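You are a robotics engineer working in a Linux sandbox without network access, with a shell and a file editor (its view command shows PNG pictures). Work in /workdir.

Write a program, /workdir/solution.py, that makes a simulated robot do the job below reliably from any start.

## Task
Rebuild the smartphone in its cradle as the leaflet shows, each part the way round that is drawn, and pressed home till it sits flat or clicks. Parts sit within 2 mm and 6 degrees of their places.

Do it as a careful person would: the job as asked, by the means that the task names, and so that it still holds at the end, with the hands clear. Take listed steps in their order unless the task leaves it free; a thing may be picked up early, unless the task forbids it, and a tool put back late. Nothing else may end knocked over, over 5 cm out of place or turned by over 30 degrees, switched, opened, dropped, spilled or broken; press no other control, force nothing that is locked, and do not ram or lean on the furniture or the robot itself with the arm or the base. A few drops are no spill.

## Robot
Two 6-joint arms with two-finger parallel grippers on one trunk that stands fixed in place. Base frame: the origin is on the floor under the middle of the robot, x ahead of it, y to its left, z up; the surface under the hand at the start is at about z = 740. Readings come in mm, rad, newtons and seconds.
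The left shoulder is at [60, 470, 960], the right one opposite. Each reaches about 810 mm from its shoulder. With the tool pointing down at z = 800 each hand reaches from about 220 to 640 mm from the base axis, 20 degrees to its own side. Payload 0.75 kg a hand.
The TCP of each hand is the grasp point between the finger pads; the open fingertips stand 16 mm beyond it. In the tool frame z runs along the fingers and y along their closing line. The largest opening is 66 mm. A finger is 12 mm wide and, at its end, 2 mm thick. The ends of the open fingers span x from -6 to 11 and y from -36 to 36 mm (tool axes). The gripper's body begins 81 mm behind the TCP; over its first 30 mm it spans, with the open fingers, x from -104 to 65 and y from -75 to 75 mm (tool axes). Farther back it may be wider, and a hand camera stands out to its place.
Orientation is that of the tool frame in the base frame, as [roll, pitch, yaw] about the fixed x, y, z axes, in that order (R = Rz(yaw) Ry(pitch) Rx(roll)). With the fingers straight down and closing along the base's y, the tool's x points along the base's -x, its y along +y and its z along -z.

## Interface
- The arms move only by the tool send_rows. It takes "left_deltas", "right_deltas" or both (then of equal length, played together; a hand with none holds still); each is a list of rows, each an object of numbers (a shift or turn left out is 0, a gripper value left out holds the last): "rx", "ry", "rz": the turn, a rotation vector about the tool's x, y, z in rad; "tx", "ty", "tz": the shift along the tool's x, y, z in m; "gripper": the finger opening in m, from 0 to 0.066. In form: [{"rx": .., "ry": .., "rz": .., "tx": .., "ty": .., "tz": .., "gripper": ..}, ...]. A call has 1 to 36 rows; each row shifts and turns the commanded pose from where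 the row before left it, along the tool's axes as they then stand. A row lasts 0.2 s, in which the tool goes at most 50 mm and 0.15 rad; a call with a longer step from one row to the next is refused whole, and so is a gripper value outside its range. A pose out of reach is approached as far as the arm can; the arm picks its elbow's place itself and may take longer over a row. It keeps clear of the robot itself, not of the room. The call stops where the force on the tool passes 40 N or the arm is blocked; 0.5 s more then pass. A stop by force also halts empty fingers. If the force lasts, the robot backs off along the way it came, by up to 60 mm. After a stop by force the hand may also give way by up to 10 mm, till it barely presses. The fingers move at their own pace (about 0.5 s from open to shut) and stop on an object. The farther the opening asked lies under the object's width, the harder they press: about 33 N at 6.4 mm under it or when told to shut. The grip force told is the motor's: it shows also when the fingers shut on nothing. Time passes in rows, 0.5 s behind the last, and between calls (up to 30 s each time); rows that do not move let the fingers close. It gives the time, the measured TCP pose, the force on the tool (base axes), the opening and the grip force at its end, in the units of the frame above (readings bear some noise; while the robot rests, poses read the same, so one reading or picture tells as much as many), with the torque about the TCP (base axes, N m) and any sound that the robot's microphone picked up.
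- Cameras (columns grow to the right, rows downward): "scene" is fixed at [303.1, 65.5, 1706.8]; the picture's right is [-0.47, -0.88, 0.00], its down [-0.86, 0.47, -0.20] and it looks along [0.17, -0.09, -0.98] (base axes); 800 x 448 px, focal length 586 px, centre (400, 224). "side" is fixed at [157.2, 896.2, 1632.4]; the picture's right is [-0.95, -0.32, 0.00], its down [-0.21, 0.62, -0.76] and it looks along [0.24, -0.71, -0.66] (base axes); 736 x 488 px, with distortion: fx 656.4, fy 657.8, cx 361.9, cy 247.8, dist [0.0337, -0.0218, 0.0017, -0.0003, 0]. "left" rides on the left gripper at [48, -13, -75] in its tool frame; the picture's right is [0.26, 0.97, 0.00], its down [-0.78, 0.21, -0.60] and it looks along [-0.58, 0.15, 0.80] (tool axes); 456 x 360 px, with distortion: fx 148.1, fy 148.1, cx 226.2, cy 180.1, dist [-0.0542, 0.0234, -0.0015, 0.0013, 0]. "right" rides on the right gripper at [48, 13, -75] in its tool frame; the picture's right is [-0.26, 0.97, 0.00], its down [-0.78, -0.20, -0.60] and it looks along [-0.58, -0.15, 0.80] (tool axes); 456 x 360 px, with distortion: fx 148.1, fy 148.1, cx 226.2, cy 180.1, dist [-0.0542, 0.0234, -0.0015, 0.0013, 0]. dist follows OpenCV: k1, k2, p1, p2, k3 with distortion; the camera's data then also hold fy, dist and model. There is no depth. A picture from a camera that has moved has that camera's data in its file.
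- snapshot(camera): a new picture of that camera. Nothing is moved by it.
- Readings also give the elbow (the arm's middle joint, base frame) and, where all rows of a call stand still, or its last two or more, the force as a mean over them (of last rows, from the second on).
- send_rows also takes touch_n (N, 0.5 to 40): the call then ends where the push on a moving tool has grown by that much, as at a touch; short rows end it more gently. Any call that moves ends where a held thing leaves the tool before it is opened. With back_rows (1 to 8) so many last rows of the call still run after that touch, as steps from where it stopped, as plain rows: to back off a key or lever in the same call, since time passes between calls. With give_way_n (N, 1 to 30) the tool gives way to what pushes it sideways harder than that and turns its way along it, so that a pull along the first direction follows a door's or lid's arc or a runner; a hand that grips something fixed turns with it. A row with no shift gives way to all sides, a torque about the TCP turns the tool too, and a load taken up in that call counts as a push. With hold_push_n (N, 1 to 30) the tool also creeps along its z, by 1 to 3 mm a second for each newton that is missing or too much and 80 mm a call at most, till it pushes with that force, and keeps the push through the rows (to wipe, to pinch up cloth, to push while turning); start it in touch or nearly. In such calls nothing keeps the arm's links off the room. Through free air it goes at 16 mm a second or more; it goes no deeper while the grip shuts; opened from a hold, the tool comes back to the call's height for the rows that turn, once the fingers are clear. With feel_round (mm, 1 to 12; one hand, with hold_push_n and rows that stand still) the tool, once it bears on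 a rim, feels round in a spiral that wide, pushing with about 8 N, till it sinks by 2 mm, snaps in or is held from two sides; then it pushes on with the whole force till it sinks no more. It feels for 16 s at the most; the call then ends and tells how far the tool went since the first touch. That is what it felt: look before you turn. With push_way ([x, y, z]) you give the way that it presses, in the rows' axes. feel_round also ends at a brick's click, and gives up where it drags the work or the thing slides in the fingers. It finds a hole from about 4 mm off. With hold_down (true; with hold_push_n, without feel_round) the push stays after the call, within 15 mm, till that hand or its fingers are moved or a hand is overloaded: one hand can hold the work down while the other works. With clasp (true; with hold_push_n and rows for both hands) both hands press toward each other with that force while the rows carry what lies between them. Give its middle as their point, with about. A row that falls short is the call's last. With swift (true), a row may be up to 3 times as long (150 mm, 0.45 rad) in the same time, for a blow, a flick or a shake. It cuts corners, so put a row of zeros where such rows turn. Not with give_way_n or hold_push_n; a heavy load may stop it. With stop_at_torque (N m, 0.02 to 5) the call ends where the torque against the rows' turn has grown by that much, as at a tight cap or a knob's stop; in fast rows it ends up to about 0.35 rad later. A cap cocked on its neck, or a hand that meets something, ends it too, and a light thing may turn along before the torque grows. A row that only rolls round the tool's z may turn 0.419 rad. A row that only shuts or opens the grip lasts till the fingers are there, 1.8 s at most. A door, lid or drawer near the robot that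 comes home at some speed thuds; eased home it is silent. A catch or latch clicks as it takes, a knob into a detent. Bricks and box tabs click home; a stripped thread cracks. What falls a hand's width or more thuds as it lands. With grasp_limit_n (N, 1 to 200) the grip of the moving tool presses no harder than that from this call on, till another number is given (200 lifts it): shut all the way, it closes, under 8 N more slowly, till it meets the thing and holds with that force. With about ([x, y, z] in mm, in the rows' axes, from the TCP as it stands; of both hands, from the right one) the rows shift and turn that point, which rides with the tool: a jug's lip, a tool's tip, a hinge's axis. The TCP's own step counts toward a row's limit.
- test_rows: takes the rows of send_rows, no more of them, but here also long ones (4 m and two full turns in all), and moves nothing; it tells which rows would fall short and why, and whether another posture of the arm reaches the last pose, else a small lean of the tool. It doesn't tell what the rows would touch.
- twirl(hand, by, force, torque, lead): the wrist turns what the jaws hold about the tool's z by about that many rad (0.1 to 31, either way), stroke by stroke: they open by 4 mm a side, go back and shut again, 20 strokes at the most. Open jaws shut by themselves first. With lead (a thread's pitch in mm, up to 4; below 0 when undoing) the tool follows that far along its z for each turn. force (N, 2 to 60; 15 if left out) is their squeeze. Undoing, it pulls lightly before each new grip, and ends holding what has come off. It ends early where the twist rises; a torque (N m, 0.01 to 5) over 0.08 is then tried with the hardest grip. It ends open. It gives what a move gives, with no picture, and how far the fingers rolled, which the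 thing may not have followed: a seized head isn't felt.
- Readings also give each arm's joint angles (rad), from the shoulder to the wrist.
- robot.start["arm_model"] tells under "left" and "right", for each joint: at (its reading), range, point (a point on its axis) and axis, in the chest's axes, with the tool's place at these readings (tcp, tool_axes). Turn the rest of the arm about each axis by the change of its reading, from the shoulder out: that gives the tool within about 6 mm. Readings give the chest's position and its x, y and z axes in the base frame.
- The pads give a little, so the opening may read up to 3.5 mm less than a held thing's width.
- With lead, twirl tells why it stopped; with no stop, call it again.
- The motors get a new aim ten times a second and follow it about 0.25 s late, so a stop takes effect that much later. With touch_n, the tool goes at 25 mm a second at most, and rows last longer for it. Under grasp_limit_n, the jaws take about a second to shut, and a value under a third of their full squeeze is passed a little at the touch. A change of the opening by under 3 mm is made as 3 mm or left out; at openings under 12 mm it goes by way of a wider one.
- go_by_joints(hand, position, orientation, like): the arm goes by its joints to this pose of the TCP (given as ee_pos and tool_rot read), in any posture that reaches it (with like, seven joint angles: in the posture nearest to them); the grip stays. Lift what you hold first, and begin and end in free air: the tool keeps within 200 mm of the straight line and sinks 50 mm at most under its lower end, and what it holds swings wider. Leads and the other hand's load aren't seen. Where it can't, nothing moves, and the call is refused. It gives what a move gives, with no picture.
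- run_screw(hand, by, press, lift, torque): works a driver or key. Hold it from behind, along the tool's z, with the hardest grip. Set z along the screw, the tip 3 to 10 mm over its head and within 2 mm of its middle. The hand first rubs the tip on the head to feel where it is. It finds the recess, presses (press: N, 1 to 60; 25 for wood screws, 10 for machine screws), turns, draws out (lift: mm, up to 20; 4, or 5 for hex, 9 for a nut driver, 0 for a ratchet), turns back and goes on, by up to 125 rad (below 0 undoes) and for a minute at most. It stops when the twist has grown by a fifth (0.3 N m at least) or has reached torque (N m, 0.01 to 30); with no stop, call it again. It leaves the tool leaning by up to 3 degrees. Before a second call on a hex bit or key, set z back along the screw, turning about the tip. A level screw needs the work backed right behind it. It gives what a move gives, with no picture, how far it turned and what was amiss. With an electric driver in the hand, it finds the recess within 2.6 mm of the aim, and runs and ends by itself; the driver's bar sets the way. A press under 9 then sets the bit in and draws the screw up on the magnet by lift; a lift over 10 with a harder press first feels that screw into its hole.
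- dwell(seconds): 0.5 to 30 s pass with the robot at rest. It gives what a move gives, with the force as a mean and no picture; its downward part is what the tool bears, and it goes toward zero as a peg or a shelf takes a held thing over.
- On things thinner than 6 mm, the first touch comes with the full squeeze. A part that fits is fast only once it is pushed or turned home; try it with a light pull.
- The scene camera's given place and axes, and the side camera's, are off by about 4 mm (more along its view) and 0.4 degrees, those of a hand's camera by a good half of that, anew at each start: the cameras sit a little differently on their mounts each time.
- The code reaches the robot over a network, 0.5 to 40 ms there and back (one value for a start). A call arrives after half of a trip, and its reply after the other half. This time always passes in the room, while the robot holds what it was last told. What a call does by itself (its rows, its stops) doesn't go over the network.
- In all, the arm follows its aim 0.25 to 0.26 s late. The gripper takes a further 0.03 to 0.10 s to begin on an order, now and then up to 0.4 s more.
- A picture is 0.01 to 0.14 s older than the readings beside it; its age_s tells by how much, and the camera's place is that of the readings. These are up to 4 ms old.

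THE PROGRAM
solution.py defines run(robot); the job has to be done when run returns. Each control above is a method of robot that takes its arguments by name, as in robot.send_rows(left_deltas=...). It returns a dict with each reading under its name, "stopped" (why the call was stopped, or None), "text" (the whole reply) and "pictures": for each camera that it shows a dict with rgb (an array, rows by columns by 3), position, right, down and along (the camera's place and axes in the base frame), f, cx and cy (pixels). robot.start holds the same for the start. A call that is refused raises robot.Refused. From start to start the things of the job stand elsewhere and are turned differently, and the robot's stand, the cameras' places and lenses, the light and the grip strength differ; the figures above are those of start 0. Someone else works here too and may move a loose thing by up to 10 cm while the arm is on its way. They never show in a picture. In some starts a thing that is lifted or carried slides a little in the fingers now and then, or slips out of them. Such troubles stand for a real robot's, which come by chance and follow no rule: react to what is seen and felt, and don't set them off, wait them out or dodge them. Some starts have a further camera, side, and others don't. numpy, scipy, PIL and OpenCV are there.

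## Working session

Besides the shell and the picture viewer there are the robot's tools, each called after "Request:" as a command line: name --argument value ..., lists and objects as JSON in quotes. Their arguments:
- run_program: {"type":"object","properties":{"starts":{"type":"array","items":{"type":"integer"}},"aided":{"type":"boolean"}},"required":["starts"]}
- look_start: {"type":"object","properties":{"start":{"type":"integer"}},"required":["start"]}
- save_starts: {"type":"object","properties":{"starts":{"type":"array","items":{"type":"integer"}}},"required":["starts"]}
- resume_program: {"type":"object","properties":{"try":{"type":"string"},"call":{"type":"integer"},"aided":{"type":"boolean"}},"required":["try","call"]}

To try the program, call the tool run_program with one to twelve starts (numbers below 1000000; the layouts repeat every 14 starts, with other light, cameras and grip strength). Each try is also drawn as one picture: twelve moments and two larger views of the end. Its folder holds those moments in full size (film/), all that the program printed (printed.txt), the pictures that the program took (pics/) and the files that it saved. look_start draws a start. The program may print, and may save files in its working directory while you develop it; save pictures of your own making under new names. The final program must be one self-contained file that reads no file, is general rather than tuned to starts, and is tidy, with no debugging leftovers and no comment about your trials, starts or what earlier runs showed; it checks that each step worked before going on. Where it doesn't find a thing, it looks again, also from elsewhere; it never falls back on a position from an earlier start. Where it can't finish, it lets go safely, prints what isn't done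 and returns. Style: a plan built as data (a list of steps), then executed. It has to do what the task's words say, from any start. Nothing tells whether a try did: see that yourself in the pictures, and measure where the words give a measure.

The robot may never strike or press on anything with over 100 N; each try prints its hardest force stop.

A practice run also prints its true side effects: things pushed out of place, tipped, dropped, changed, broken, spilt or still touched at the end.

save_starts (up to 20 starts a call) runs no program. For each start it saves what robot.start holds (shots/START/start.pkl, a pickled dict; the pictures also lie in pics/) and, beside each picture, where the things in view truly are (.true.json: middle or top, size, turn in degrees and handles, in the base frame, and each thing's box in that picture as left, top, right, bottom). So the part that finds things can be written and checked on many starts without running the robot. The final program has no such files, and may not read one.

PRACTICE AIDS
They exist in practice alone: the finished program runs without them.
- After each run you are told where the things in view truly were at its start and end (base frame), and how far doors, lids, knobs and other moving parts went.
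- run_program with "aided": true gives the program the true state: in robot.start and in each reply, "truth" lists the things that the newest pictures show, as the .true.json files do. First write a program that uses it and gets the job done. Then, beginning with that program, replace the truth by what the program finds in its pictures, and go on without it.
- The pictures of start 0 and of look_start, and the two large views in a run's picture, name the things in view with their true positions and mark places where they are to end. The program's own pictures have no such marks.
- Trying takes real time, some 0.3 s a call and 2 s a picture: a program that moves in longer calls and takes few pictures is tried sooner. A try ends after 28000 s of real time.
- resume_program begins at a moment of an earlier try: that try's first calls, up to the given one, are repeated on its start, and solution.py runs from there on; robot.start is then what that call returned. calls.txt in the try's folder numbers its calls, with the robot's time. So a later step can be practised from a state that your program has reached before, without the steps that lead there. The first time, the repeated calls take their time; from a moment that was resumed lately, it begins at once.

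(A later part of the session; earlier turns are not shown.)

```bash
cd /workdir && wc -l src/*.py && cat src/f_job.py
```

```text
   70 src/a_head.py
  173 src/b_models.py
  245 src/c_match.py
  285 src/d_arm.py
  156 src/e_sight.py
  537 src/f_job.py
   74 src/z_debug.py
 1540 total
# ------------------------------------------------------------------------------------------------ the job

LEANS = {44: 5, 36: .5, 28: 0, 20: 1, 10: 4}
CEILING, THIN, RELAY_COST = 785., 2.5, 6.
INSET, RISE, DOWN = 1.5, (2., 1.6), np.array([0, 0, -1.])
PARKING = {hand: flat(370, 340 * side, 900) @ leaning(0, .35) for hand, side in SIDE.items()}
FINGER_POINTS = np.array([(x + k * grown_x, y + k * grown_y, 16.6 - k * 31.6)
                          for k in (0, .05, .1, .16, .23, .3, .4, .6, 1)
                          for x, grown_x in ((-2.5, -7), (3.5, 0), (9.5, 6.3)) for y, grown_y in ((0, 2.8), (2, 11))])

# pose: the tool in the part's axes.  across: how wide the part is between the fingers.
Grip = namedtuple('Grip', 'pose across cost')
# spot: where the part is set down on the way, or None if it goes to its seat.
Leg = namedtuple('Leg', 'cost arm grip spot')


class Unfinished(Exception):
    pass


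def seat_of(name):
    return flat(*PARTS[name].seat)


def outline_of(name):
    return at_height(rect(*PARTS[name].size[:2]), 0)


def grips_for(name, lowest_bite):
    (length, width, height), bite = PARTS[name].size, max(PARTS[name].bite, lowest_bite)
    for quarter, (lean, cost) in product(range(4), LEANS.items()):
        across = length if quarter % 2 else width
        if across <= 60:
            yield Grip(leaning(quarter * np.pi / 2, np.radians(lean), bite), across, cost + 8 * (height < THIN and across < width))


def leading_corner(name, side):
    return np.array([-1, side, 0]) * PARTS[name].size / 2


def entering(name, side, tilt):
    """The part's pose from its seat as it enters, with the corner toward the arm lowest."""
    part, corner = PARTS[name], leading_corner(name, side)
    if part.hover is None:
        shift, (pitch, roll) = -INSET * np.sign(corner), np.maximum(tilt, np.divide(RISE, part.size[:2]))
    else:
        shift, (pitch, roll) = (0, 0, part.hover), tilt
    R = turn([-side * roll, -pitch, 0])
    return pose_of(R, corner - R @ corner + shift)


def intrusion(T, opening, height_under):
    """How deep the fingers or the hand would reach into things at this pose."""
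    fingers = apply(T, np.vstack([(FINGER_POINTS + (0, opening / 2, 0)) * (1, side, 1) for side in (-1, 1)]))
    hand = apply(T, HAND_OUTLINE[:-2])
    return max((height_under(fingers) - fingers[:, 2]).max(), (np.maximum(height_under(hand), TABLE_Z + 20) + 6 - hand[:, 2]).max(), 0)


class Job:
    def __init__(self, robot):
        self.robot, self.belief = robot, Belief()
        self.arms = [Arm(robot, self.belief, hand) for hand in SIDE]
        self.sight = Sight(robot, self.belief)
        self.home, self.setbacks, self.out = set(), Counter(), set(SIDE)

    # ---------------------------------------------------------------- getting about

    def held_by(self, arm):
        return [name for name in PARTS if self.belief.parent.get(name) == arm.tool]

    def park(self, arm):
        if arm.hand in self.out:
            arm.send(arm.through(arm.way_to(PARKING[arm.hand], CEILING + 25)))
            self.out.remove(arm.hand)

    def go(self, arm, T, **options):
        """Brings a hand over the work to a pose, once the other one is out of the way."""
        self.park(self.arms[arm is self.arms[0]])
        self.out.add(arm.hand)
        load = [apply(self.belief.local[name], outline_of(name)) for name in self.held_by(arm)]
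        far = np.hypot(*(apply(T, TIP) - arm.tip())[:2]) > 25 or np.abs(arm.angles_for(T) - arm.angles).max() > .3
        arm.run_in(T, way=arm.way_to(raised(T, 8), CEILING, load) if far else [], **options)

    def look_from(self, arm, x, y, z):
        views = [flat(x, y, z) @ leaning(heading * SIDE[arm.hand], lean) for lean in (.6, .4) for heading in (0, -.3, -.6, -1.2, .5)]
        self.go(arm, next((T for T in views if arm.reaches(T)), views[2]), opening=66)
        return self.sight.picture(arm)

    def nearer_arm(self, y):
        """The arm for work at this y; near the middle, the one that is out already."""
        return max(self.arms, key=lambda arm: y * SIDE[arm.hand] + 50 * (arm.hand in self.out))

    # ---------------------------------------------------------------- finding things

    def survey(self):
        """Measures the fingers in the hand cameras, and finds the cradle, the mats and the back cover."""
        left, right = self.arms
        for arm in self.arms:
            picture = Picture(self.robot.start['pictures'][arm.hand])
            picture.image[..., 1:] = 0
            self.belief.learn(*self.sight.match(arm, picture, arm.tool)[1])
        self.find_fixture(left, 'cradle', 540, 20)
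        self.find_fixture(left, 'wide mat', 500, 220)
        self.belief.put('back cover', None, flat(500, 230, TABLE_Z), spread(50, 5, .1, 1))
        self.find('back cover')
        self.find_fixture(right, 'module mat', 500, -180)

    def find_fixture(self, arm, name, x, y):
        sigma, level = spread(10, .2, .001, .1), TABLE_Z + MAT_HEIGHT
        self.belief.put(name, None, flat(x, y, level), sigma)
        for part in PARTS:
            if PARTS[part].mat == name:
                self.belief.put(part, name, flat(*PARTS[part].stand, STAND_HEIGHT), spread(.5, .15, .004, .01))
        for dx, dy in ((-25, 0), (-60, 50), (-60, -50), (-100, 0)):
            picture = self.look_from(arm, x + dx, y + dy + 40 * SIDE[arm.hand] * (name == 'cradle'), 870)
            if self.sight.search(arm, picture, name, (x, y, level), 140, np.radians(np.arange(-32, 33, 4)), sigma):
                self.sight.see(arm, picture, 'cradle')
                self.sight.see(arm, picture, arm.tool)
                return
        raise Unfinished(f'the {name} was not found')

    def find(self, name):
        """Looks for a part around where it was last believed to be, then further and further off."""
        large = max(PARTS[name].size) > 100
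        (x, y), z, step = self.belief.pose(name)[:2, 3], *((870, 130) if large else (805, 80))
        places = {(np.clip(x + i * step, 400, 560), np.clip(y + j * step, -380, 420)) for i, j in product(range(-1, 2), range(-2, 3))}
        for px, py in sorted(places, key=lambda place: np.hypot((4 if large else 1) * (place[0] - x), place[1] - y)):
            arm = self.nearer_arm(py)
            picture = self.look_from(arm, px - 15, py, z)
            self.take_bearings(arm, picture, [name])
            if self.search(arm, picture, name, px, py):
                note('FOUND', name, untwist(self.belief.pose(name)) * (1, 1, 1, 57.3, 57.3, 57.3), level=0)  #D
                return
        raise Unfinished(f'the {name} was not found')

    def search(self, arm, picture, name, x, y):
        part = PARTS[name]
        large = max(part.size) > 100
        yaws = yaw_of(self.belief.pose(name)) + np.radians(np.arange(-part.period / 2, part.period / 2, 7.5 if max(part.size) > 50 else 15))
        return self.sight.search(arm, picture, name, (x, y, TABLE_Z + 4 + 8 * (not large)), 195 if large else 120, yaws, spread(4, 2.5, .05, .15))

    def take_bearings(self, arm, picture, doubtful):
        """Measures the nearest of the large things, and the phone if it is near, which tells where the camera is."""
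        def distance(name):
            return np.linalg.norm(self.belief.pose(name)[:3, 3] - arm.tip())

        self.sight.see(arm, picture, min((name for name in ('cradle', *MATS) if name in self.belief.local), key=distance), doubtful)
        for host in (FRAME, 'main board'):
            if host in self.home and host not in doubtful and distance(host) < 130:
                if host == FRAME or any(PARTS[name].host == host for name in doubtful):
                    self.measure(arm, picture, host, doubtful)

    def measure(self, arm, picture, name, without=()):
        """Tells whether a part shows at or near the pose at which it is believed to be."""
        if self.sight.see(arm, picture, name, without):
            return True
        cov = self.belief.cov.copy()
        self.belief.loosen(name, spread(3, 1.5, .1, .15))
        if self.sight.see(arm, picture, name, without):
            return True
        self.belief.cov = cov
        return False

    def check(self, arm, name):
        picture = self.sight.picture(arm)
        self.take_bearings(arm, picture, [name])
        seen = self.measure(arm, picture, name)
        note('   OFFSET', name, self.offset(name) * (1, 1, 1, 1e3, 1e3, 1e3), level=1 if np.abs(self.offset(name)).max() < 10 else 3)  #D
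        return seen

    def inspect(self, *names):
        """Measures parts in the phone from above and from two sides, and looks for those that aren't there."""
        x, y, _ = np.mean([self.place_of(name)[:3, 3] for name in names], 0)
        arm, sightings = self.nearer_arm(y), Counter()
        for name in names:
            self.belief.put(name, PARTS[name].host, seat_of(name), spread(1.5, 1, .06, .06 if max(PARTS[name].size) < 100 else .02))
        for dx, dy in ((-8, 0), (-75, -10), (-45, 70)):
            picture = self.look_from(arm, x + dx, y + dy * SIDE[arm.hand], 795)
            self.take_bearings(arm, picture, names)
            sightings.update(name for name in names if self.measure(arm, picture, name))
        for name in names:
            note('  INSPECT', name, sightings[name], self.offset(name) * (1, 1, 1, 1e3, 1e3, 1e3), 'misfit', np.array(self.misfit(name)), level=0)  #D
            if sightings[name] < 2:
                self.find(name)

    def place_of(self, name):
        return self.belief.pose(PARTS[name].host) @ seat_of(name)

    def offset(self, name):
        return untwist(inv(self.place_of(name)) @ self.belief.pose(name))

    def corner_offsets(self, name, pose=np.eye(4)):
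        """How far the part's corners are from where they would be at this pose from its seat."""
        return apply(twist(self.offset(name)), outline_of(name)) - apply(pose, outline_of(name))

    def misfit(self, name):
        """How far the part's corners are aside of their places, and above them, at the most."""
        offsets = self.corner_offsets(name)
        return np.abs(offsets[:, :2]).max(), offsets[:, 2].max()

    # ---------------------------------------------------------------- choosing how to carry

    def surroundings(self, name, pose):
        return self.sight.relief(*pose[:2, 3], 180, .6, self.belief.family(name))

    def overhangs(self, name):
        """Tells whether the fingertips can reach below a part's underside."""
        return self.belief.parent[name] in (PARTS[name].mat or FRAME, FRAME)

    def tilt_for(self, arm, name, grip_pose):
        """The least pitch or roll at which an arm with this grip can bring the part to its seat, or None."""
        way = np.array([1, 0] if abs(grip_pose[0, 1]) > .7 else [0, 1])
        tilts = (way * tilt for tilt in np.radians(np.arange(0, 27, 2)))
        return next((tilt for tilt in tilts if arm.works_at(self.place_of(name) @ entering(name, SIDE[arm.hand], tilt) @ grip_pose)), None)

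    def ways_in(self, name, grips):
        """The arms and grips with which a part can be brought to its seat."""
        place = self.place_of(name)
        height_under = self.surroundings(name, place)
        for arm, grip in product(self.arms, grips):
            tilt = self.tilt_for(arm, name, grip.pose)
            if tilt is not None:
                T = place @ entering(name, SIDE[arm.hand], tilt) @ grip.pose
                cost = .04 * np.degrees(tilt.max()) ** 2 + 2 * intrusion(T, grip.across + 2, height_under) + 3 * (not arm.reaches(T, .06))
                yield Leg(cost + grip.cost + self.setbacks[name, arm.hand, grip.across], arm, grip, None)

    def next_leg(self, name):
        """The best way to take a part to its seat, or else to a free spot from which another grip can take it on."""
        here = self.belief.pose(name)
        height_under = self.surroundings(name, here)

        def pick_cost(arm, grip):
            T = here @ grip.pose
            return 2 * intrusion(T, min(grip.across + 4, 66), height_under) if arm.works_at(T, .015) else np.inf

        def by_cost(legs):
            return sorted((leg for leg in legs if leg.cost < np.inf), key=lambda leg: leg.cost)

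        grips = list(grips_for(name, -np.inf if self.overhangs(name) else .1))
        levelled = inv(here) @ flat(*here[:3, 3], yaw_of(here))
        if levelled[2, 2] < np.cos(.03):
            grips += [grip._replace(pose=levelled @ grip.pose, cost=grip.cost + 1) for grip in grips]
        legs = by_cost(leg._replace(cost=leg.cost + pick_cost(leg.arm, leg.grip)) for leg in self.ways_in(name, grips))
        picks = by_cost(Leg(grip.cost + pick_cost(arm, grip) + self.setbacks[name, arm.hand, grip.across] + RELAY_COST, arm, grip, None)
                        for arm, grip in product(self.arms, grips))
        onward = by_cost(self.ways_in(name, list(grips_for(name, .1))))
        for awkwardness, spot in self.free_spots(name) if picks and onward else ():
            if legs and legs[0].cost < picks[0].cost + onward[0].cost + awkwardness + .5:
                break
            first, second = (next((leg for leg in options[:12] if leg.arm.works_at(spot @ leg.grip.pose, .08)), None)
                             for options in (picks, onward))
            if first:
                rest = second.cost if second else 50 + 30 * awkwardness
                legs = by_cost(legs + [first._replace(cost=first.cost + awkwardness + rest, spot=spot)])
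        if not legs:
            raise Unfinished(f'the {name} is out of reach')
        return legs[0]

    def free_spots(self, name):
        """Poses on the table between the arms with room for the part and the fingers, the least awkward first."""
        length, width, _ = PARTS[name].size
        height_under = self.sight.relief(430, 0, 280, 2, self.belief.family(name))
        grid = np.array([(x, y, 0) for x, y in product(np.linspace(-.5, .5, 31), repeat=2)])
        room = grid * (length + (14 if length > 60 else 36), width + 30, 0)
        places = product(range(360, 441, 20), range(-160, 161, 20), np.radians(np.arange(-120, 121, 15)))
        for awkwardness, x, y, yaw in sorted((np.hypot(x - 400, y) / 200 + abs(yaw) / 2, x, y, yaw) for x, y, yaw in places):
            if height_under(apply(flat(x, y, 0, yaw), room)).max() < TABLE_Z + 1:
                yield awkwardness, flat(x, y, TABLE_Z, yaw)

    # ---------------------------------------------------------------- carrying

    def pick(self, arm, name, grip):
        """Takes a part; tells whether it is in the hand."""
        belief, height = self.belief, PARTS[name].size[2]
        planned = belief.pose(name)
        height_under, clear = self.surroundings(name, planned), height - min(PARTS[name].bite, 0)
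        openings = np.minimum(grip.across + np.array([12, 8, 6, 4]), 66)
        opening = min(openings, key=lambda o: round(intrusion(planned @ grip.pose, o + 2, height_under)))
        self.go(arm, raised(planned @ grip.pose, clear + 22), opening=min(grip.across + 30, 66))
        for above in (clear + 5, None):
            if not self.check(arm, name):
                self.setbacks[name, arm.hand, grip.across] += 1
                self.find(name)
                return False
            if np.abs(untwist(inv(planned) @ belief.pose(name)) / (8, 8, 8, .2, .2, .2)).max() > 1:
                return False
            if above:
                arm.settle(raised(belief.pose(name) @ grip.pose, above), 1.5, 1.5, tries=3)
        arm.open(opening, rest=0)
        T = belief.pose(name) @ grip.pose
        arm.settle(raised(T, clear + 3), 1., 1.5, tries=4)
        if arm.settle(T, .9, .5, rise=clear + 3, tries=12):
            note('   at', apply(T, TIP) - arm.tip(), 'opening', opening)  #D
            if height < THIN and not self.overhangs(name):
                arm.lead(arm.pose(), 1.5 * DOWN)
            arm.shut(16 if height < THIN else 30)
        note('   shut', apply(T, TIP) - arm.tip(), 'width', arm.opening, 'of', grip.across, level=1 if -1.6 < arm.opening - grip.across < .5 else 0)  #D
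        if not -2.2 < arm.opening - grip.across < 1:
            self.setbacks[name, arm.hand, grip.across] += 1.5
            arm.open(opening)
            arm.rise(25, pace=.5)
            belief.loosen(name, spread(3, 1, .05, .15))
            return False
        belief.hand_over(name, arm.tool, spread(.7, .4, .03, .02))
        belief.local[name][1, 3] = 0
        self.home.discard(name)
        arm.holding = arm.opening
        arm.rise(25, pace=.5)
        return True

    def let_go(self, arm, name, onto):
        """Opens as far as there is room, and rises clear of the part."""
        self.belief.hand_over(name, onto, spread(.5, .5, .03, .02))
        height_under = self.surroundings(name, self.belief.pose(name))
        room = min((10, 7, 5, 3.5), key=lambda by: round(intrusion(raised(arm.pose(), .7 * (not PARTS[name].clicks)), arm.opening + by + 1.5, height_under)))
        note('   room', room)  #D
        arm.open(arm.opening + room)
        arm.rise(16, pace=.5)

    def check_hold(self, arm, name):
        """Measures how the part sits between the fingers now."""
        self.belief.loosen(name, spread(.8, .8, .05, .05))
        return self.check(arm, name)

    def set_down(self, arm, name, spot=None):
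        """Lays a part on the table, at a given spot or else at the first that the hand reaches."""
        def goal():
            T = spot @ inv(self.belief.local[name])
            return raised(T, max(spot[2, 3] - apply(T, FINGER_POINTS)[:, 2].min(), 0))

        if spot is None:
            spots = (spot for _, spot in self.free_spots(name) if arm.works_at(spot @ inv(self.belief.local[name])))
            spot = next(spots, self.belief.pose(name))
        self.go(arm, raised(goal(), 12))
        self.check_hold(arm, name)
        arm.run_in(raised(goal(), 4), learn=.7)
        arm.run_in(raised(goal(), -1), learn=0)
        self.let_go(arm, name, None)
        x, y, _ = self.belief.local[name][:3, 3]
        self.belief.put(name, None, flat(x, y, spot[2, 3], yaw_of(self.belief.local[name])), spread(2, .3, .003, .06))

    def draw_in(self, arm, name, tilt):
        """Sets a part's lowest corner down inside its brackets and draws it up against them, first across, then along.

        Tells whether the picture shows it between them."""
        side, place = SIDE[arm.hand], self.place_of(name)
        corner, pose = leading_corner(name, side), entering(name, side, tilt)
        along, across = np.sign(corner[:2, None]) * place[:3, :2].T

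        def stray():
            return apply(self.belief.pose(name), corner) - apply(place, corner)

        def push(way, force):
            arm.lead(pose_of(None, way * (max(-way @ stray(), 0) + .5)) @ arm.pose(), force)
            note('   push', stray() * (1, -side, 1), (self.offset(name)[3:] * 1e3).round(), level=2)  #D

        T = place @ pose @ inv(self.belief.local[name])
        arm.settle(raised(T, 5), 1., 1.5, tries=3)
        arm.settle(raised(T, .3), .9, 1.2, tries=8)
        push(DOWN, 4.5 * DOWN)
        push(across, 4.5 * DOWN + 1.5 * across)
        roll, _, yaw = self.offset(name)[3:]
        R = place[:3, :3] @ turn([side * np.clip(-side * roll - max(tilt[1], .008), 0, .03), 0, -yaw]) @ place[:3, :3].T
        pivot = apply(self.belief.pose(name), corner)
        arm.lead(pose_of(R, pivot - R @ pivot) @ arm.pose(), 4.5 * DOWN + .7 * across)
        push(along, 4.5 * DOWN + .5 * across + (2.5 if PARTS[name].size[1] > 50 and tilt[1] < .02 else 1.5) * along)
        arm.lead(arm.pose(), 2 * DOWN)
        self.jolted(FRAME)
        self.belief.loosen(name, spread(.8, .4, .015, .02))
        seen = self.check(arm, name)
        short = -np.sign(corner[:2]) * self.corner_offsets(name, pose @ flat(*INSET * np.sign(corner[:2])))[:, :2]
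        note('  DRAWN', name, seen, 'corner', (apply(twist(self.offset(name)), corner) - corner) * (1, -side, 1), (self.offset(name)[3:] * 1e3).round(), 'worst', np.array([short.min(), short.max()]), level=0)  #D
        return seen and short.min() > -1.35 and short.max() < .85

    def hover_over(self, arm, name, tilt):
        """Holds a part just over its seat, high enough for the fingertips to keep clear of its neighbours."""
        pose = entering(name, SIDE[arm.hand], tilt)
        T = self.place_of(name) @ pose @ inv(self.belief.local[name])
        lift = intrusion(raised(T, -.4), arm.opening + 3.5, self.surroundings(name, T)) * (name != FRAME)
        arm.settle(raised(T, lift + 5), 1., 1.5, tries=3)
        for i in range(16):
            arm.run_in(raised(T, lift), learn=.4)
            offsets = self.corner_offsets(name, raised(pose, lift))
            if np.all(np.abs(offsets) < (1 + .06 * i) * np.array([.6, .6, .9])):
                break
        note('  HOVER', name, i, 'lift %.1f' % lift, self.offset(name)[:3], (self.offset(name)[3:] * 1e3).round(), level=0)  #D
        return True

    def insert(self, arm, name):
        """Puts the part in the hand into its place, or lays it on the table if it is held too badly for that."""
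        part = PARTS[name]
        for above in (18, 8, 8, 8):
            tilt = self.tilt_for(arm, name, inv(self.belief.local[name]))
            if tilt is None:
                break
            self.go(arm, raised(self.place_of(name) @ entering(name, SIDE[arm.hand], tilt) @ inv(self.belief.local[name]), above))
            if not self.check_hold(arm, name):
                break
            if above < 10 and arm.reaches(self.place_of(name) @ entering(name, SIDE[arm.hand], tilt) @ inv(self.belief.local[name]), -.02):
                if (self.draw_in if part.hover is None else self.hover_over)(arm, name, tilt):
                    self.let_go(arm, name, part.host)
                    self.jolted(part.host)
                    return True
                arm.rise(8, pace=.5)
        note('SHIFTED', name, level=0)  #D
        self.set_down(arm, name)
        return False

    def jolted(self, name):
        """Allows for the play that a part and those under it have in their places."""
        while name in PARTS:
            self.belief.loosen(name, spread(.2, 0, 0, .002) if name == FRAME else spread(.6, .3, .01, .015))
            name = PARTS[name].host

    def carry(self, name):
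        """Takes a part one leg further; tells whether it has been put into the phone."""
        leg = self.next_leg(name)
        note('LEG', name, leg.arm.hand, 'cost %.1f' % leg.cost, 'heading %.0f' % np.degrees(yaw_of(leg.grip.pose)), 'lean %.0f' % np.degrees(np.arcsin(leg.grip.pose[2, 0])), *(('tilt', np.degrees(self.tilt_for(leg.arm, name, leg.grip.pose))) if leg.spot is None else ('to', untwist(leg.spot)[[0, 1, 5]])), level=1)  #D
        try:
            if not self.pick(leg.arm, name, leg.grip):
                return False
            checkpoint(self, 'held ' + name)  #D
            if leg.spot is not None:
                self.set_down(leg.arm, name, leg.spot)
                return False
            self.setbacks[name, leg.arm.hand, leg.grip.across] += .5
            return self.insert(leg.arm, name)
        except Dropped:
            checkpoint(self, 'dropped ' + name)  #D
            self.belief.hand_over(name, None, spread(20, 20, .3, .5))
            leg.arm.rise(20)
            self.find(name)
            return False

    # ---------------------------------------------------------------- pressing

    def press(self, name, hardest):
        """Presses a part with the fingertips, spread if it is a wide one, harder and harder till it clicks."""
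        part = PARTS[name]

        def touch(arm, lean):
            top = apply(self.belief.pose(name), (0, 0, part.size[2]))
            away = top - SHOULDER[arm.hand]
            return flat(*top, np.arctan2(away[1], away[0]) + .35 * SIDE[arm.hand]) @ flat(x=1) @ leaning(0, lean)

        arm, lean = min(product(self.arms, np.radians([30, 36, 42])),
                        key=lambda c: max(c[0].angles_for(touch(*c))[1], 1.02) + .1 * c[1] - .03 * (c[0].hand in self.out))
        T, clicks = touch(arm, lean), arm.clicks
        self.go(arm, raised(T, 10), opening=.4 * part.size[1] if part.size[1] > 50 else 0)
        arm.run_in(raised(T, 3), rise=6, learn=.7)
        arm.settle(raised(T, .8), .9, 1., rise=6, tries=8)
        touching, down = arm.aim, arm.bracing(.8 * DOWN + .23 * T[:3, 2])
        for force in range(7, hardest + 1, 5):
            ran = arm.send([touching + force * down], rest=2)
            note(f'   push {force}', apply(T, TIP) - arm.tip(), 'F', arm.force, 'aim1 %.3f' % arm.aim[1], arm.clicks > clicks)  #D
            if arm.clicks > clicks or not ran or np.hypot(*(apply(T, TIP) - arm.tip())[:2]) > min(part.size[:2]) / 4 + .08 * force:
                break
        if ran:
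            arm.send([touching], rest=0)
        arm.rise(16, pace=.5)
        note('  PRESSED', name, force, arm.clicks > clicks, level=0)  #D
        self.jolted(part.host)

    # ---------------------------------------------------------------- steps

    def clicks(self):
        return sum(arm.clicks for arm in self.arms)

    def fit(self, name):
        """Carries and presses a part till it has clicked, or till the pictures show it lying flat in its place."""
        part, clicks, presses = PARTS[name], self.clicks(), 0
        for _ in range(16):
            (aside, above), (x, y, *_, yaw) = self.misfit(name), self.offset(name)
            down = aside < 1.1 and above < (1.6 if name == FRAME else 1.)
            if (self.clicks() > clicks and np.hypot(x, y) < 4 or down and presses > 2) if part.clicks else down:
                self.belief.put(name, part.host, seat_of(name) @ flat(x, y, 0, yaw), spread(.15, .1, .002, .2 / max(part.size)))
                self.home.add(name)
                checkpoint(self, 'done ' + name)  #D
                return
            if aside < (2.2 if part.clicks else .8) and above < 4 and abs(yaw) < .07 and presses < (3 if part.clicks else 1):
                self.press(name, 7 if not part.clicks else 32 if 'cover' in name else 17 + 5 * (presses > 1))
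                self.inspect(name)
                presses += 1
            elif self.carry(name):
                self.inspect(name)
                checkpoint(self, 'placed ' + name)  #D
                presses = 0
        self.home.discard(name)
        raise Unfinished(f'the {name} could not be fitted')

    def confirm(self, *names):
        """Makes sure that parts which lie loose in their places have stayed there."""
        self.inspect(*names)
        for name in names:
            self.fit(name)

    def withdraw(self):
        """Puts down what a hand still holds, and takes both hands away."""
        for arm in self.arms:
            for name in self.held_by(arm):
                self.set_down(arm, name)
            self.park(arm)


PLAN = [
    (Job.survey,),
    (Job.fit, FRAME),
    (Job.fit, 'earpiece'),
    (Job.fit, 'wide camera'),
    (Job.fit, 'main camera'),
    (Job.confirm, 'earpiece'),
    (Job.fit, 'vibration unit'),
    (Job.fit, 'loudspeaker'),
    (Job.fit, 'charging socket'),
    (Job.confirm, 'vibration unit', 'loudspeaker'),
    (Job.fit, 'main board'),
    (Job.fit, 'card reader'),
    (Job.confirm, 'main board'),
    (Job.fit, 'chip shield'),
    (Job.confirm, 'main board'),
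    (Job.fit, 'battery'),
    (Job.confirm, 'vibration unit', 'loudspeaker'),
    (Job.fit, 'speaker cover'),
    (Job.fit, 'board cover'),
    (Job.confirm, 'earpiece', 'battery'),
    (Job.fit, 'back cover'),
]


def run(robot):
    job = Job(robot)
    try:
        for action, *names in PLAN:
            action(job, *names)
    except (Unfinished, robot.Refused) as trouble:
        print(f'Stopped: {trouble}. Not fitted:', ', '.join(name for name in PARTS if name not in job.home))
    job.withdraw()
```

```bash
cd /workdir && cat src/a_head.py src/b_models.py src/c_match.py
```

```text
"""Rebuilds the smartphone in its cradle.

The arms read their own pose only roughly, so the hand cameras do the measuring: drawn models of the parts are
matched to the pictures, and one Kalman filter keeps the poses of all things together with the arms' errors.
Lengths are in mm, angles in rad. The x axis of each thing runs along the phone, toward its camera end.
"""
import os                                                   #D
os.environ['OPENBLAS_NUM_THREADS'] = '1'                    #D
import sys, pickle, time; sys.path.insert(0, '/workdir/dev')  #D
from collections import Counter, namedtuple
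from itertools import product

import cv2
import numpy as np
from scipy import ndimage
from scipy.spatial import ConvexHull
from scipy.spatial.transform import Rotation
cv2.setNumThreads(1)                                        #D
np.set_printoptions(precision=2, suppress=True, linewidth=200)  #D


# ------------------------------------------------------------------------------------------------ poses

def turn(vector):
    return cv2.Rodrigues(np.asarray(vector, float))[0]


def pose_of(R=None, position=(0, 0, 0)):
    T = np.eye(4)
    if R is not None:
        T[:3, :3] = R
    T[:3, 3] = position
    return T


def flat(x=0., y=0., z=0., yaw=0.):
    return pose_of(turn([0, 0, yaw]), (x, y, z))


def raised(T, by):
    return flat(z=by) @ T


def twist(d):
    return pose_of(turn(d[3:]), d[:3])


def untwist(T):
    return np.r_[T[:3, 3], Rotation.from_matrix(T[:3, :3]).as_rotvec()]


def inv(T):
    return pose_of(T[:3, :3].T, -T[:3, :3].T @ T[:3, 3])


def apply(T, points):
    return np.asarray(points, float) @ T[:3, :3].T + T[:3, 3]


def yaw_of(T):
    return np.arctan2(T[1, 0], T[0, 0])


def adjoint(T):
    R = T[:3, :3]
    return np.block([[R, np.cross(T[:3, 3], R.T).T], [np.zeros((3, 3)), R]])


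def spread(shift, height, tilt, yaw):
    return np.array([shift, shift, height, tilt, tilt, yaw], float)
# ------------------------------------------------------------------------------------------------ things

TABLE_Z, MAT_HEIGHT, STAND_HEIGHT = 740., 6., 7.
PLAY = .37
SIGNS = list(product((-1, 1), repeat=2))

# size: length, width, height.  host, seat: what takes the part, and where.  mat, stand: where it is laid out.
# bite: height of the fingertips over its underside.  period: the turn in degrees after which it looks the same.
# hover: the height over its seat at which it is let go, or None if it has to be drawn in between its brackets.
Part = namedtuple('Part', 'size host seat mat stand bite period hover clicks')
FRAME = 'screen frame'
PARTS = {
    FRAME: Part((136, 60, 4.4), 'cradle', (0, 0, 11.85), 'wide mat', (52, -45), .6, 360, .3, False),
    'earpiece': Part((10, 18, 4.5), FRAME, (55.8, -17.5, 4.4), 'module mat', (85, -62), 1.5, 180, None, False),
    'wide camera': Part((12, 12, 6), FRAME, (54.8, 3, 4.4), 'module mat', (85, 0), 3, 90, 3., True),
    'main camera': Part((14, 14, 7), FRAME, (53.8, 19.5, 4.4), 'module mat', (85, 62), 3.8, 90, 3., True),
    'vibration unit': Part((16, 11, 5), FRAME, (-51.6, -21.2, 4.4), 'module mat', (30, -62), 1.7, 180, None, False),
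    'loudspeaker': Part((18, 22, 5), FRAME, (-51.6, 15.6, 4.4), 'module mat', (30, 62), 1.7, 180, None, False),
    'charging socket': Part((18, 14, 5), FRAME, (-51.6, -5.55, 4.4), 'module mat', (30, 0), 2.3, 360, 3., True),
    'main board': Part((24, 53, 2), FRAME, (31.6, 0, 4.4), 'wide mat', (-85, -45), .2, 360, None, False),
    'card reader': Part((14, 17, 2.9), 'main board', (0, -14.2, 2), 'module mat', (-25, -35), .3, 180, 3., True),
    'chip shield': Part((18, 24, 2.9), 'main board', (0, 11.5, 2), 'module mat', (-25, 35), .3, 180, 3., True),
    'battery': Part((56, 53, 4.5), FRAME, (-11.5, 0, 4.4), 'wide mat', (-85, 45), 1.2, 360, None, False),
    'speaker cover': Part((18, 55, 1.5), FRAME, (-51.6, 0, 9.7), 'module mat', (-82, -45), -1.3, 180, 2.4, True),
    'board cover': Part((24, 55, 1.5), FRAME, (31.6, 0, 9.7), 'module mat', (-82, 45), -1.3, 180, 2.4, True),
    'back cover': Part((136, 60, 9), FRAME, (0, 0, 4.4), None, None, 4., 360, 2.6, True),
}
MATS = {'module mat': (230, 190), 'wide mat': (260, 190)}

UNKNOWN, SHADOWY = '?', 'nest'
PAINTS = dict(
    table=(106, 134, 147), mat=(185, 182, 165), stand=(120, 117, 103), finger=(34, 33, 31), plate=(62, 64, 66),
    nest=(180, 178, 160), screw=(190, 190, 185), ochre=(170, 134, 35),
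    yellow=(205, 165, 52), black=(30, 30, 30), metal=(142, 144, 140), pocket=(114, 116, 114), brass=(188, 153, 65),
    charcoal=(56, 56, 54), ring=(176, 176, 170), lens=(35, 35, 35), iris=(54, 66, 118), red=(172, 68, 53),
    slot=(58, 48, 45), cone=(90, 92, 90), blue=(60, 93, 150), tin=(188, 188, 180), chip=(48, 50, 54),
    white=(220, 216, 198), silver=(203, 202, 194), orange=(155, 83, 40), copper=(178, 113, 62), dot=(80, 58, 40),
    gold=(215, 188, 82), green=(55, 107, 70), clip=(120, 135, 115), grey=(128, 130, 128), band=(205, 168, 45),
    print=(115, 115, 112), teal=(55, 138, 126), island=(62, 64, 62))


def rect(length, width, x=0., y=0., radius=0.):
    arc = np.linspace(0, np.pi / 2, 4 if radius > 1.6 else 2) if radius else [0.]
    return np.array([(x + a * (length / 2 - radius) + radius * np.cos(t + i * np.pi / 2),
                      y + b * (width / 2 - radius) + radius * np.sin(t + i * np.pi / 2))
                     for i, (a, b) in enumerate([(1, 1), (-1, 1), (-1, -1), (1, -1)]) for t in arc])


def disc(diameter, x=0., y=0.):
    t = np.arange(14) * np.pi / 7
    return np.c_[x + .508 * diameter * np.cos(t), y + .508 * diameter * np.sin(t)]


def arrow(tail, tip, half_width):
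    return np.array([(tip, 0), (tail, half_width), (tail, -half_width)], float)


def at_height(outline, z):
    return np.c_[outline, np.full(len(outline), float(z))]


def decals(z, *marks):
    return [(at_height(outline, z + .01 * (i + 1)), paint) for i, (outline, paint) in enumerate(marks)]


def prism(outline, bottom, top, paint, top_outline=None):
    """The faces of an upright body; its sides are painted by the way they face, as they catch the light differently."""
    low, high = at_height(outline, bottom), at_height(outline if top_outline is None else top_outline, top)
    faces = [(high, paint)]
    for i in range(-1, len(low) - 1):
        out = np.cross(low[i + 1] - low[i], high[i] - low[i])
        way = int(np.round(np.arctan2(out[1], out[0]) / (np.pi / 2) + .01)) % 4
        faces.append((np.array([low[i], low[i + 1], high[i + 1], high[i]]), f'{paint}|{way}'))
    return faces


def hull(points, paint):
    shell = ConvexHull(points)
    rings = [(points[corners], plane[:3]) for corners, plane in zip(shell.simplices, shell.equations)]
    return [(r if np.cross(r[1] - r[0], r[2] - r[0]) @ out > 0 else r[::-1], paint) for r, out in rings]


def brackets(name, paint, height):
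    """The four corner pieces that hold a part on its host."""
    (length, width, _), (x, y, z) = PARTS[name].size, PARTS[name].seat
    a, b = length / 2 + PLAY, width / 2 + PLAY
    return [face for i, j in SIGNS
            for outline in (rect(4, 1, x + i * (a - 1), y + j * (b + .5)), rect(1, 4, x + i * (a + .5), y + j * (b - 1)))
            for face in prism(outline, z, z + height, paint)]


class Shape:
    """Flat convex faces, each a ring of corners with a paint."""

    def __init__(self, faces):
        self.paints = [paint for _, paint in faces]
        self.corners = np.vstack([ring for ring, _ in faces])
        self.first = np.cumsum([0] + [len(ring) for ring, _ in faces])
        self.next = np.arange(len(self.corners)) + 1
        self.next[self.first[1:] - 1] = self.first[:-1]
        normals = np.add.reduceat(np.cross(self.corners, self.corners[self.next]), self.first[:-1])
        self.normals = normals / np.maximum(np.linalg.norm(normals, axis=1), 1e-9)[:, None]


def part_shape(name, paint, *marks, radius=0., proud=.35, more=()):
    length, width, height = PARTS[name].size
    return Shape(prism(rect(length, width, radius=radius), 0, height, paint) + decals(height + proud, *marks) + list(more))


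def frame_shape():
    held = [name for name, part in PARTS.items() if part.host == FRAME and 'cover' not in name]
    pockets = [(rect(*np.subtract(PARTS[name].size[:2], 2), *PARTS[name].seat[:2]), 'pocket') for name in held]
    outline = rect(136, 59.6, radius=6)
    return Shape(prism(outline, 0, 2.6, 'chip')[1:] + prism(outline, 2.6, 4.4, 'metal')
                 + decals(4.4, *pockets) + decals(4.6, (arrow(-10, 10.2, 13), 'yellow'))
                 + [face for name in held for face in brackets(name, 'black', 1.5)]
                 + [face for i in (-1, 1) for face in prism(rect(1.07, 23.6, i * 65.4), 4.4, 6.6, 'black')])


def cradle_shape():
    faces = prism(rect(175.3, 99.35, radius=4.8), -5.5, 0, 'plate')
    faces += decals(0, (arrow(-14.1, 16, 18), 'ochre'), (arrow(72, 86.4, 10.3), 'ochre'))
    for i in (-1, 1):
        faces += prism(rect(29.5, 70.5, i * 58.6), 0, 11.85, 'nest')
    for i, j in SIGNS:
        faces += decals(1.35, (disc(7.1, i * 80.6, j * 42.75), 'screw'), (disc(3.1, i * 80.6, j * 42.75), 'plate'))
        for guide in (rect(3.4, 18, i * 70.1, j * 21.4), rect(21.1, 3.4, i * 61.25, j * 32.1)):
            faces += prism(guide, 11.85, 15.2, 'nest')
    return Shape(faces)


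def mat_shape(mat):
    stands = [rect(.6 * part.size[0], .6 * part.size[1], *part.stand) for part in PARTS.values() if part.mat == mat]
    return Shape(prism(rect(*MATS[mat], radius=7.5), -MAT_HEIGHT, 0, 'mat')
                 + [face for outline in stands for face in prism(outline, 0, STAND_HEIGHT, 'stand')])


def finger_shape(opening):
    """The fingers in the tool's axes; only their ends are drawn, what lies behind them just hides the view."""
    end = np.array([(8.4, .1, 16.6), (-1.5, .1, 16.6), (8.4, 1.5, 16.6), (-1.5, 1.5, 16.6),
                    (15.7, 2.8, -15), (-11.55, 2.8, -15), (15.9, 12.95, -15), (-7.55, 12.95, -15)])
    root = np.array([(15.5, 2.5, -14), (-13, 2.5, -14), (15.5, 13, -14), (-10, 13, -14), (24, 4.5, -44), (24, 24, -44),
                     (27, 5.5, -54), (27, 25, -54), (-28, 6, -55), (-28, 25, -55), (24, 6, -72), (24, 26, -72),
                     (-28, 7, -72), (-28, 26, -72)])
    return Shape([face for side in (-1, 1) for points, paint in ((end, 'finger'), (root, UNKNOWN))
                  for face in hull((points + (0, opening / 2, 0)) * (1, side, 1), paint)])


SHAPES = {name: part_shape(name, *paints, **options) for name, paints, options in [
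    ('main camera', ['brass', (disc(11.2), 'ring'), (disc(9.3), 'lens'), (disc(4.2), 'iris')], dict(proud=.45)),
    ('wide camera', ['charcoal', (disc(9.8), 'ring'), (disc(7.8), 'lens'), (disc(3.7), 'iris')], {}),
    ('earpiece', ['red', (rect(3.7, 12.7, radius=1.2), 'slot')], {}),
    ('loudspeaker', ['charcoal', (rect(12.3, 16.4, radius=2.5), 'ring'), (rect(8, 12, radius=2), 'cone')], {}),
    ('charging socket', ['blue', (rect(8.2, 9.2, -4.5), 'tin'), (rect(3.8, 3.8, 4.65, 3), 'chip'),
                         (rect(1.2, 2.4, 5.6, -3.5), 'tin'), (rect(1.2, 2.4, 3.1, -3.5), 'tin')], {}),
    ('vibration unit', ['silver', (rect(10.7, 5.7), 'orange')], {}),
    ('chip shield', ['copper', *[(disc(1.5, x, y), 'dot') for x in (-4, 4) for y in (-7, 0, 7)]], {}),
    ('card reader', ['white', (rect(8, 10, radius=1), 'gold'), (rect(8, .4), 'dot')], {}),
    ('board cover', ['grey', (rect(1.65, 18, 6, -14), 'gold'), (rect(1.65, 18, -6, 14), 'gold')], dict(radius=1)),
    ('speaker cover', ['charcoal', (rect(1.65, 18, 4.5, -14), 'gold'), (rect(1.65, 18, -4.5, 14), 'gold')], dict(radius=1)),
    ('main board', ['green', (rect(8.8, 8.8, 1, 14.9), 'chip'), (rect(5.8, 4.8, 3, 4.9), 'chip'),
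                    (rect(2.2, 1.2, -3.9, 7.9), 'white'), (rect(1.2, 2.2, -3.9, 4.9), 'white'),
                    *[(rect(1.8, 3, x, y), 'gold') for x in (-3.5, 0, 3.5) for y in (-16.1, -11.6)]],
     dict(proud=0, more=brackets('chip shield', 'clip', 1.2) + brackets('card reader', 'black', 1.2))),
    ('battery', ['charcoal', (rect(9.45, 51.4, 22.2), 'band'), (rect(7, 27, 8.2, 8), UNKNOWN), (rect(2.6, 42.5, -.7, -.3), 'print'),
                 *[(rect(1.5, 21.7 + end, -7.3 - 2.9 * i, (21.7 - end) / 2), 'print') for i, end in enumerate((16, 22, 21, 15, 15, 19))]],
     dict(proud=.1)),
    ('back cover', ['teal', (rect(16.8, 32.3, 53.9, 11.5, radius=4), 'island'), (disc(12.2, 54, 19.6), 'ring'),
                    (disc(9.6, 54, 19.6), 'lens'), (disc(10.4, 54, 3), 'ring'), (disc(8.3, 54, 3), 'lens'),
                    (rect(7, 30, -42.5), UNKNOWN)], dict(radius=6, proud=.5)),
]}
SHAPES.update({FRAME: frame_shape(), 'cradle': cradle_shape(), **{mat: mat_shape(mat) for mat in MATS}})
TABLE = Shape(decals(TABLE_Z, (rect(450, 1100, 530), 'table')))
# ------------------------------------------------------------------------------------------------ matching

RGB_TO_YCC = np.array([[.299, .587, .114], [-.169, -.331, .5], [.5, -.419, -.081]], np.float32) * 1.7
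HUE_WEIGHTS = np.float32([1, 2, 2])


def colour_of(paint):
    name, _, side = paint.partition('|')
    return RGB_TO_YCC @ np.array(PAINTS.get(name, (0, 0, 0)), np.float32) * (.72 if side else 1)


def smooth(image, sigma):
    return cv2.GaussianBlur(image, (0, 0), sigma)


def grow(mask, by):
    return cv2.dilate(mask.astype(np.uint8), cv2.getStructuringElement(cv2.MORPH_ELLIPSE, (2 * by + 1,) * 2)) > 0


def raster(bodies, x0, y0, pitch, width, height):
    """Draws (shape, pose in the camera) pairs on a grid of the plane z = 1.

    Returns each pixel's face number, its inverse depth, and the paint and body number of each face."""
    xs = (x0 + pitch * np.arange(width)).astype(np.float32)
    ys = (y0 + pitch * np.arange(height)).astype(np.float32)
    near, face = np.zeros((height, width), np.float32), np.zeros((height, width), np.int16)
    drawn = [(UNKNOWN, -1)]
    for body, (shape, T) in enumerate(bodies):
        corners, normals, first = apply(T, shape.corners), shape.normals @ T[:3, :3].T, shape.first[:-1]
        offsets = np.sum(normals * corners[first], 1)
        cells = (corners[:, :2] / np.maximum(corners[:, 2:], 1e-3) - (x0, y0)) / pitch
        low = np.clip(np.ceil(np.minimum.reduceat(cells, first)), 0, (width, height)).astype(int)
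        high = np.clip(np.floor(np.maximum.reduceat(cells, first)) + 1, 0, (width, height)).astype(int)
        behind = np.minimum.reduceat(corners[:, 2], first) < 1
        low[behind], high[behind] = 0, (width, height)
        edges = np.cross(corners[shape.next], corners)
        edges[np.abs(edges[:, 0]) < 1e-9, 0] = 1e-9
        slope, start, is_left = -edges[:, 1:2] / edges[:, :1], -edges[:, 2:] / edges[:, :1], edges[:, :1] > 0
        planes = (normals / np.minimum(offsets, -1e-3)[:, None]).astype(np.float32)
        facing = (offsets < -1e-3) & (high > low).all(1) & (np.maximum.reduceat(corners[:, 2], first) > 1)
        for f in np.flatnonzero(facing):
            ring = slice(shape.first[f], shape.first[f + 1])
            box = slice(low[f, 1], high[f, 1]), slice(low[f, 0], high[f, 0])
            x, y = xs[box[1]], ys[box[0]]
            cut = slope[ring] * y + start[ring]
            left = np.where(is_left[ring], cut, -1e9).max(0).astype(np.float32)[:, None]
            right = np.where(is_left[ring], 1e9, cut).min(0).astype(np.float32)[:, None]
            nearness = (planes[f, 1] * y + planes[f, 2])[:, None] + planes[f, 0] * x
            front = (x >= left) & (x <= right) & (nearness > near[box])
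            np.copyto(near[box], nearness, where=front)
            np.copyto(face[box], len(drawn), where=front)
            drawn.append((shape.paints[f], body))
    return face, near, drawn


def from_above(bodies, x, y, half, pitch):
    """The paints, and each pixel's paint number and height, in a square around (x, y); columns run along x, rows along y."""
    size, distance, level = 2 * int(half / pitch) + 1, 15000., apply(bodies[0][1], bodies[0][0].corners[0])[2]
    view, corner = inv(pose_of(np.diag([1., -1, -1]), (x, y, level + distance))), -(size // 2) * pitch / distance
    face, near, drawn = raster([(shape, view @ T) for shape, T in bodies], corner, corner, pitch / distance, size, size)
    paints, numbers = np.unique([paint.partition('|')[0] for paint, _ in drawn], return_inverse=True)
    return paints, numbers[face[::-1]], level + distance - 1 / np.maximum(near[::-1], .5 / distance)


class Picture:
    def __init__(self, taken, blur=.7):
        self.image = taken['rgb'].astype(np.float32) @ RGB_TO_YCC.T
        self.focal = np.array([taken['f'], taken.get('fy', taken['f'])])
        self.centre = np.array([taken['cx'], taken['cy']])
        self.size = np.array(self.image.shape[1::-1])
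        self.distortion = taken.get('dist', (0, 0, 0, 0, 0))
        U, _, V = np.linalg.svd(np.array([taken['right'], taken['down'], taken['along']], float).T)
        self.pose = pose_of(U @ V, taken['position'])
        self.blur, self.levels = blur, {}

    def sample(self, points, step):
        """The colours at which points in the camera's axes show, smoothed for a step in pixels, and which are in view."""
        if step not in self.levels:
            self.levels[step] = smooth(self.image, .8 * np.sqrt(step * step - 1)) if step > 1 else self.image
        x, y = (points[:, :2] / np.maximum(points[:, 2:], 1)).T
        k1, k2, p1, p2, _ = self.distortion
        r2 = np.minimum(x * x + y * y, 6)
        gain = 1 + r2 * (k1 + k2 * r2)
        u = self.focal[0] * (x * gain + 2 * p1 * x * y + p2 * (r2 + 2 * x * x)) + self.centre[0]
        v = self.focal[1] * (y * gain + p1 * (r2 + 2 * y * y) + 2 * p2 * x * y) + self.centre[1]
        inside = (u > 1) & (u < self.size[0] - 2) & (v > 1) & (v < self.size[1] - 2)
        u, v = (np.resize(a.astype(np.float32), (len(points) // 256 + 1, 256)) for a in (u, v))
        colours = cv2.remap(self.levels[step], u, v, cv2.INTER_CUBIC, borderMode=cv2.BORDER_REPLICATE)
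        return colours.reshape(-1, 3)[:len(points)], inside


class Template:
    """The models as the camera should see them, kept for a band of pixels along the edges of the moving ones."""

    def __init__(self, picture, moving, still, step):
        self.picture, self.step, self.empty = picture, step, True
        self.pitch = pitch = step / picture.focal[0]
        corners = np.vstack([apply(T, shape.corners) for shape, T in moving])
        seen = corners[:, :2] / np.maximum(corners[:, 2:], 5)
        self.low = low = np.maximum(seen.min(0) - 6 * pitch, -picture.centre / picture.focal)
        high = np.minimum(seen.max(0) + 6 * pitch, (picture.size - picture.centre) / picture.focal)
        width, height = np.ceil((high - low) / pitch).astype(int)
        self.size = height, width
        if min(self.size) < 8:
            return
        fine, blur = (3, picture.blur) if step == 1 else (2, .8)
        face, near, drawn = raster(moving + still, *(low - pitch * (fine - 1) / (2 * fine)), pitch / fine, width * fine, height * fine)
        drawn = [(UNKNOWN if step == 1 and paint.startswith(SHADOWY) else paint, body) for paint, body in drawn]
        paints = [UNKNOWN] + sorted({paint for paint, _ in drawn} - {UNKNOWN})
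        label = np.array([paints.index(paint) for paint, _ in drawn], np.uint8)[face]
        mine = np.array([0 <= body < len(moving) for _, body in drawn])[face]

        def pooled(mask):
            return cv2.resize(mask.view(np.uint8) * 255, (width, height), interpolation=cv2.INTER_AREA) > 0

        square, reach = np.ones((3, 3), np.uint8), int(1.5 + 1.5 * blur)
        own = cv2.dilate(near * mine, square)
        edges = pooled((cv2.dilate(label, square) != cv2.erode(label, square)) & (own > 0))
        known = ~grow(pooled((label == 0) | ~mine & (own > 0) & (near > own * 1.012)), reach)
        known[[0, 1, -2, -1]] = known[:, [0, 1, -2, -1]] = False
        band = grow(edges, reach + 2) & known
        self.at, self.core = np.nonzero(band), grow(edges, reach)[band]
        if self.core.sum() < 20:
            return
        self.empty, count = False, len(self.core)
        own, mine = (layer[fine // 2::fine, fine // 2::fine] for layer in (own, mine))
        self.label, self.palette = label[fine // 2::fine, fine // 2::fine], np.array([colour_of(p) for p in paints])  #D
        self.mine = mine[band]
        nearness = np.where(mine, cv2.dilate(own, square), cv2.dilate(own, np.ones((2 * reach + 5,) * 2, np.uint8)))[band]
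        self.points = np.c_[low[0] + pitch * self.at[1], low[1] + pitch * self.at[0], np.ones(count)] / np.maximum(nearness, 1e-4)[:, None]
        slot = np.full(self.size, -1)
        slot[band] = np.arange(count)
        beside = (slot[self.at[0] + dy, self.at[1] + dx] for dy, dx in ((0, 1), (0, -1), (1, 0), (-1, 0)))
        self.beside = [np.where(other < 0, slot[band], other) for other in beside]
        shares, colours = [], []
        self.kept = []  #D
        for number, box in enumerate(ndimage.find_objects(label), 1):
            if box is None:
                continue
            y, x = (slice(max(b.start // fine - reach - 2, 0), min(b.stop // fine + reach + 3, n)) for b, n in zip(box, self.size))
            rows = slot[y, x]
            if rows.max() >= 0:
                patch = (label[y.start * fine:y.stop * fine, x.start * fine:x.stop * fine] == number).astype(np.float32)
                patch = smooth(cv2.resize(patch, rows.shape[::-1], interpolation=cv2.INTER_AREA), blur)
                shares.append(np.zeros((2, count), np.float32))
                shares[-1][:, rows[rows >= 0]] = patch[rows >= 0], (smooth(patch, .9) if step == 1 else patch)[rows >= 0]
                colours.append(colour_of(paints[number]))
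                self.kept.append(paints[number])  #D
        self.bright_share, self.hue_share = np.stack(shares, 2)
        self.colours = self.nominal = np.array(colours)
        self.trust = np.ones(count, np.float32)

    def painted(self, colours):
        return np.hstack([self.bright_share @ colours[:, :1], self.hue_share @ colours[:, 1:]])

    def gradients(self, values):
        east, west, south, north = (values[other] for other in self.beside)
        return (east - west) / 2, (south - north) / 2, east + west + south + north - 4 * values

    def around(self, values, sigma):
        sheet = np.zeros(self.size + values.shape[1:], np.float32)
        sheet[self.at] = values
        box = (int(2.4 * sigma) | 1,) * 2
        return (smooth(sheet, sigma) if sigma < 2 else cv2.blur(cv2.blur(sheet, box), box))[self.at]

    def explain(self, shift, freedom):
        """What is left of the picture once light and paints are fitted, with the moving bodies shifted."""
        image, self.inside = self.picture.sample(apply(shift, self.points), self.step)
        weight = self.inside * (self.trust + .02)
        sums = self.around(np.c_[weight * image[:, 0], weight * (self.bright_share @ self.colours[:, 0])], 5) + 1e-2
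        shade = sums[:, 0] / sums[:, 1]
        level = (weight @ image[:, 0] + 1) / (weight @ (self.bright_share @ self.nominal[:, 0]) + 1)
        image /= (np.clip(shade * (weight.sum() + 1e-6) / (weight @ shade + 1e-6), .3, 3) * level)[:, None]
        if freedom:
            ridge, fitted = 1.5 / freedom, []
            for share, channels in ((self.bright_share, slice(0, 1)), (self.hue_share, slice(1, 3))):
                weighted = (share * weight[:, None]).T
                fitted.append(np.linalg.solve(weighted @ share + ridge * np.eye(len(weighted)),
                                              weighted @ image[:, channels] + ridge * self.nominal[:, channels]))
            self.colours = np.hstack(fitted).astype(np.float32)
        self.image, self.model = image, self.painted(self.colours)
        return image - self.model

    def normal_equations(self, shift, anchor, freedom, scale):
        """Least squares for a further shift, counted in the axes of anchor."""
        rest = self.explain(shift, freedom)
        gx, gy, bend = self.gradients(self.model)
        slope = (gx * gx + gy * gy).sum(1)
        use = self.core & self.inside & (slope > 12)
        bend = bend[:, 0] * use
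        self.softer = float((self.trust * bend) @ rest[:, 0] / ((self.trust * bend) @ bend + 1e3))
        rest[:, 0] -= self.softer * bend
        local = self.around(np.c_[(rest * rest).sum(1), slope], .8)
        self.trust = (1 / (1 + local[:, 0] / (3 * scale ** 2 + .5 * local[:, 1]))).astype(np.float32)
        points, weight, gx, gy, rest = self.points[use], self.trust[use] / (1 + slope[use] / 2500), gx[use], gy[use], rest[use]
        flows = []
        for axis in (0, 1):
            way = np.zeros_like(points)
            way[:, axis], way[:, 2] = 1, -points[:, axis] / points[:, 2]
            way /= self.pitch * points[:, 2:]
            flows.append(np.hstack([way @ anchor[:3, :3], np.cross(points - anchor[:3, 3], way) @ anchor[:3, :3]]))
        U, V = flows
        self.last = use, weight, U, V, gx, gy, rest  #D
        xx, xy, yy = ((weight * (a * b).sum(1))[:, None] for a, b in ((gx, gx), (gx, gy), (gy, gy)))
        noise = 8 * max(weight @ (rest * rest).sum(1) / (weight.sum() + 1e-6), 30)
        return ((U.T @ (xx * U + xy * V) + V.T @ (xy * U + yy * V)) / noise,
                -(U.T @ (weight * (gx * rest).sum(1)) + V.T @ (weight * (gy * rest).sum(1))) / noise)

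    def likeness(self):
        """How well the fine structure of the picture goes with that of the model, from -1 to 1."""
        if self.empty:
            return 0.
        inside = self.inside[:, None].astype(np.float32)
        weight = self.around(inside[:, 0], 2.5)[:, None] + 1e-3
        a, b = ((layer - self.around(layer * inside, 2.5) / weight) * inside * self.core[:, None] * HUE_WEIGHTS
                for layer in (self.image, self.painted(.2 * self.nominal + .8 * self.colours)))
        return float((a * b).sum() / np.sqrt((a * a).sum() * (b * b).sum() + 1e-6))

    def support(self):
        """The share of the model's edges that the picture shows too, in the colours they should have."""
        if self.empty:
            return 0.
        seen, drawn = (np.hstack(self.gradients(layer * HUE_WEIGHTS)[:2]) for layer in (self.image, self.painted(self.nominal)))
        power = (drawn * drawn).sum(1)
        weight = self.core * self.inside * power / (power + 60)
        return float(weight @ (2 * (seen * drawn).sum(1) / ((seen * seen).sum(1) + power + 1e-3)) / (weight.sum() + 5))


def align(picture, moving, still, anchor, prior, steps):
    """Shifts the moving bodies, as one, till they match the picture; all poses are in the camera's axes.

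    Returns the shift in the axes of anchor, the information that the picture gives on it, and the last template."""
    stiffness, shift, information = np.linalg.inv(prior), np.eye(4), np.zeros((6, 6))
    for step in steps:
        now, further = anchor @ shift, np.eye(4)
        template = Template(picture, [(shape, now @ inv(anchor) @ T) for shape, T in moving], still, step)
        for i in range(0 if template.empty else 9):
            freedom, scale = (1 if i else .05, 8) if step == 1 else (.03 * (i > 2), 16)
            information, pull = template.normal_equations(now @ further @ inv(now), now, freedom, scale)
            change = np.linalg.solve(information + stiffness, pull - stiffness @ untwist(shift @ further))
            further = further @ twist(change)
            if i > 1 and change @ information @ change < .1:
                break
        shift = shift @ further
    return untwist(shift), information, template
```

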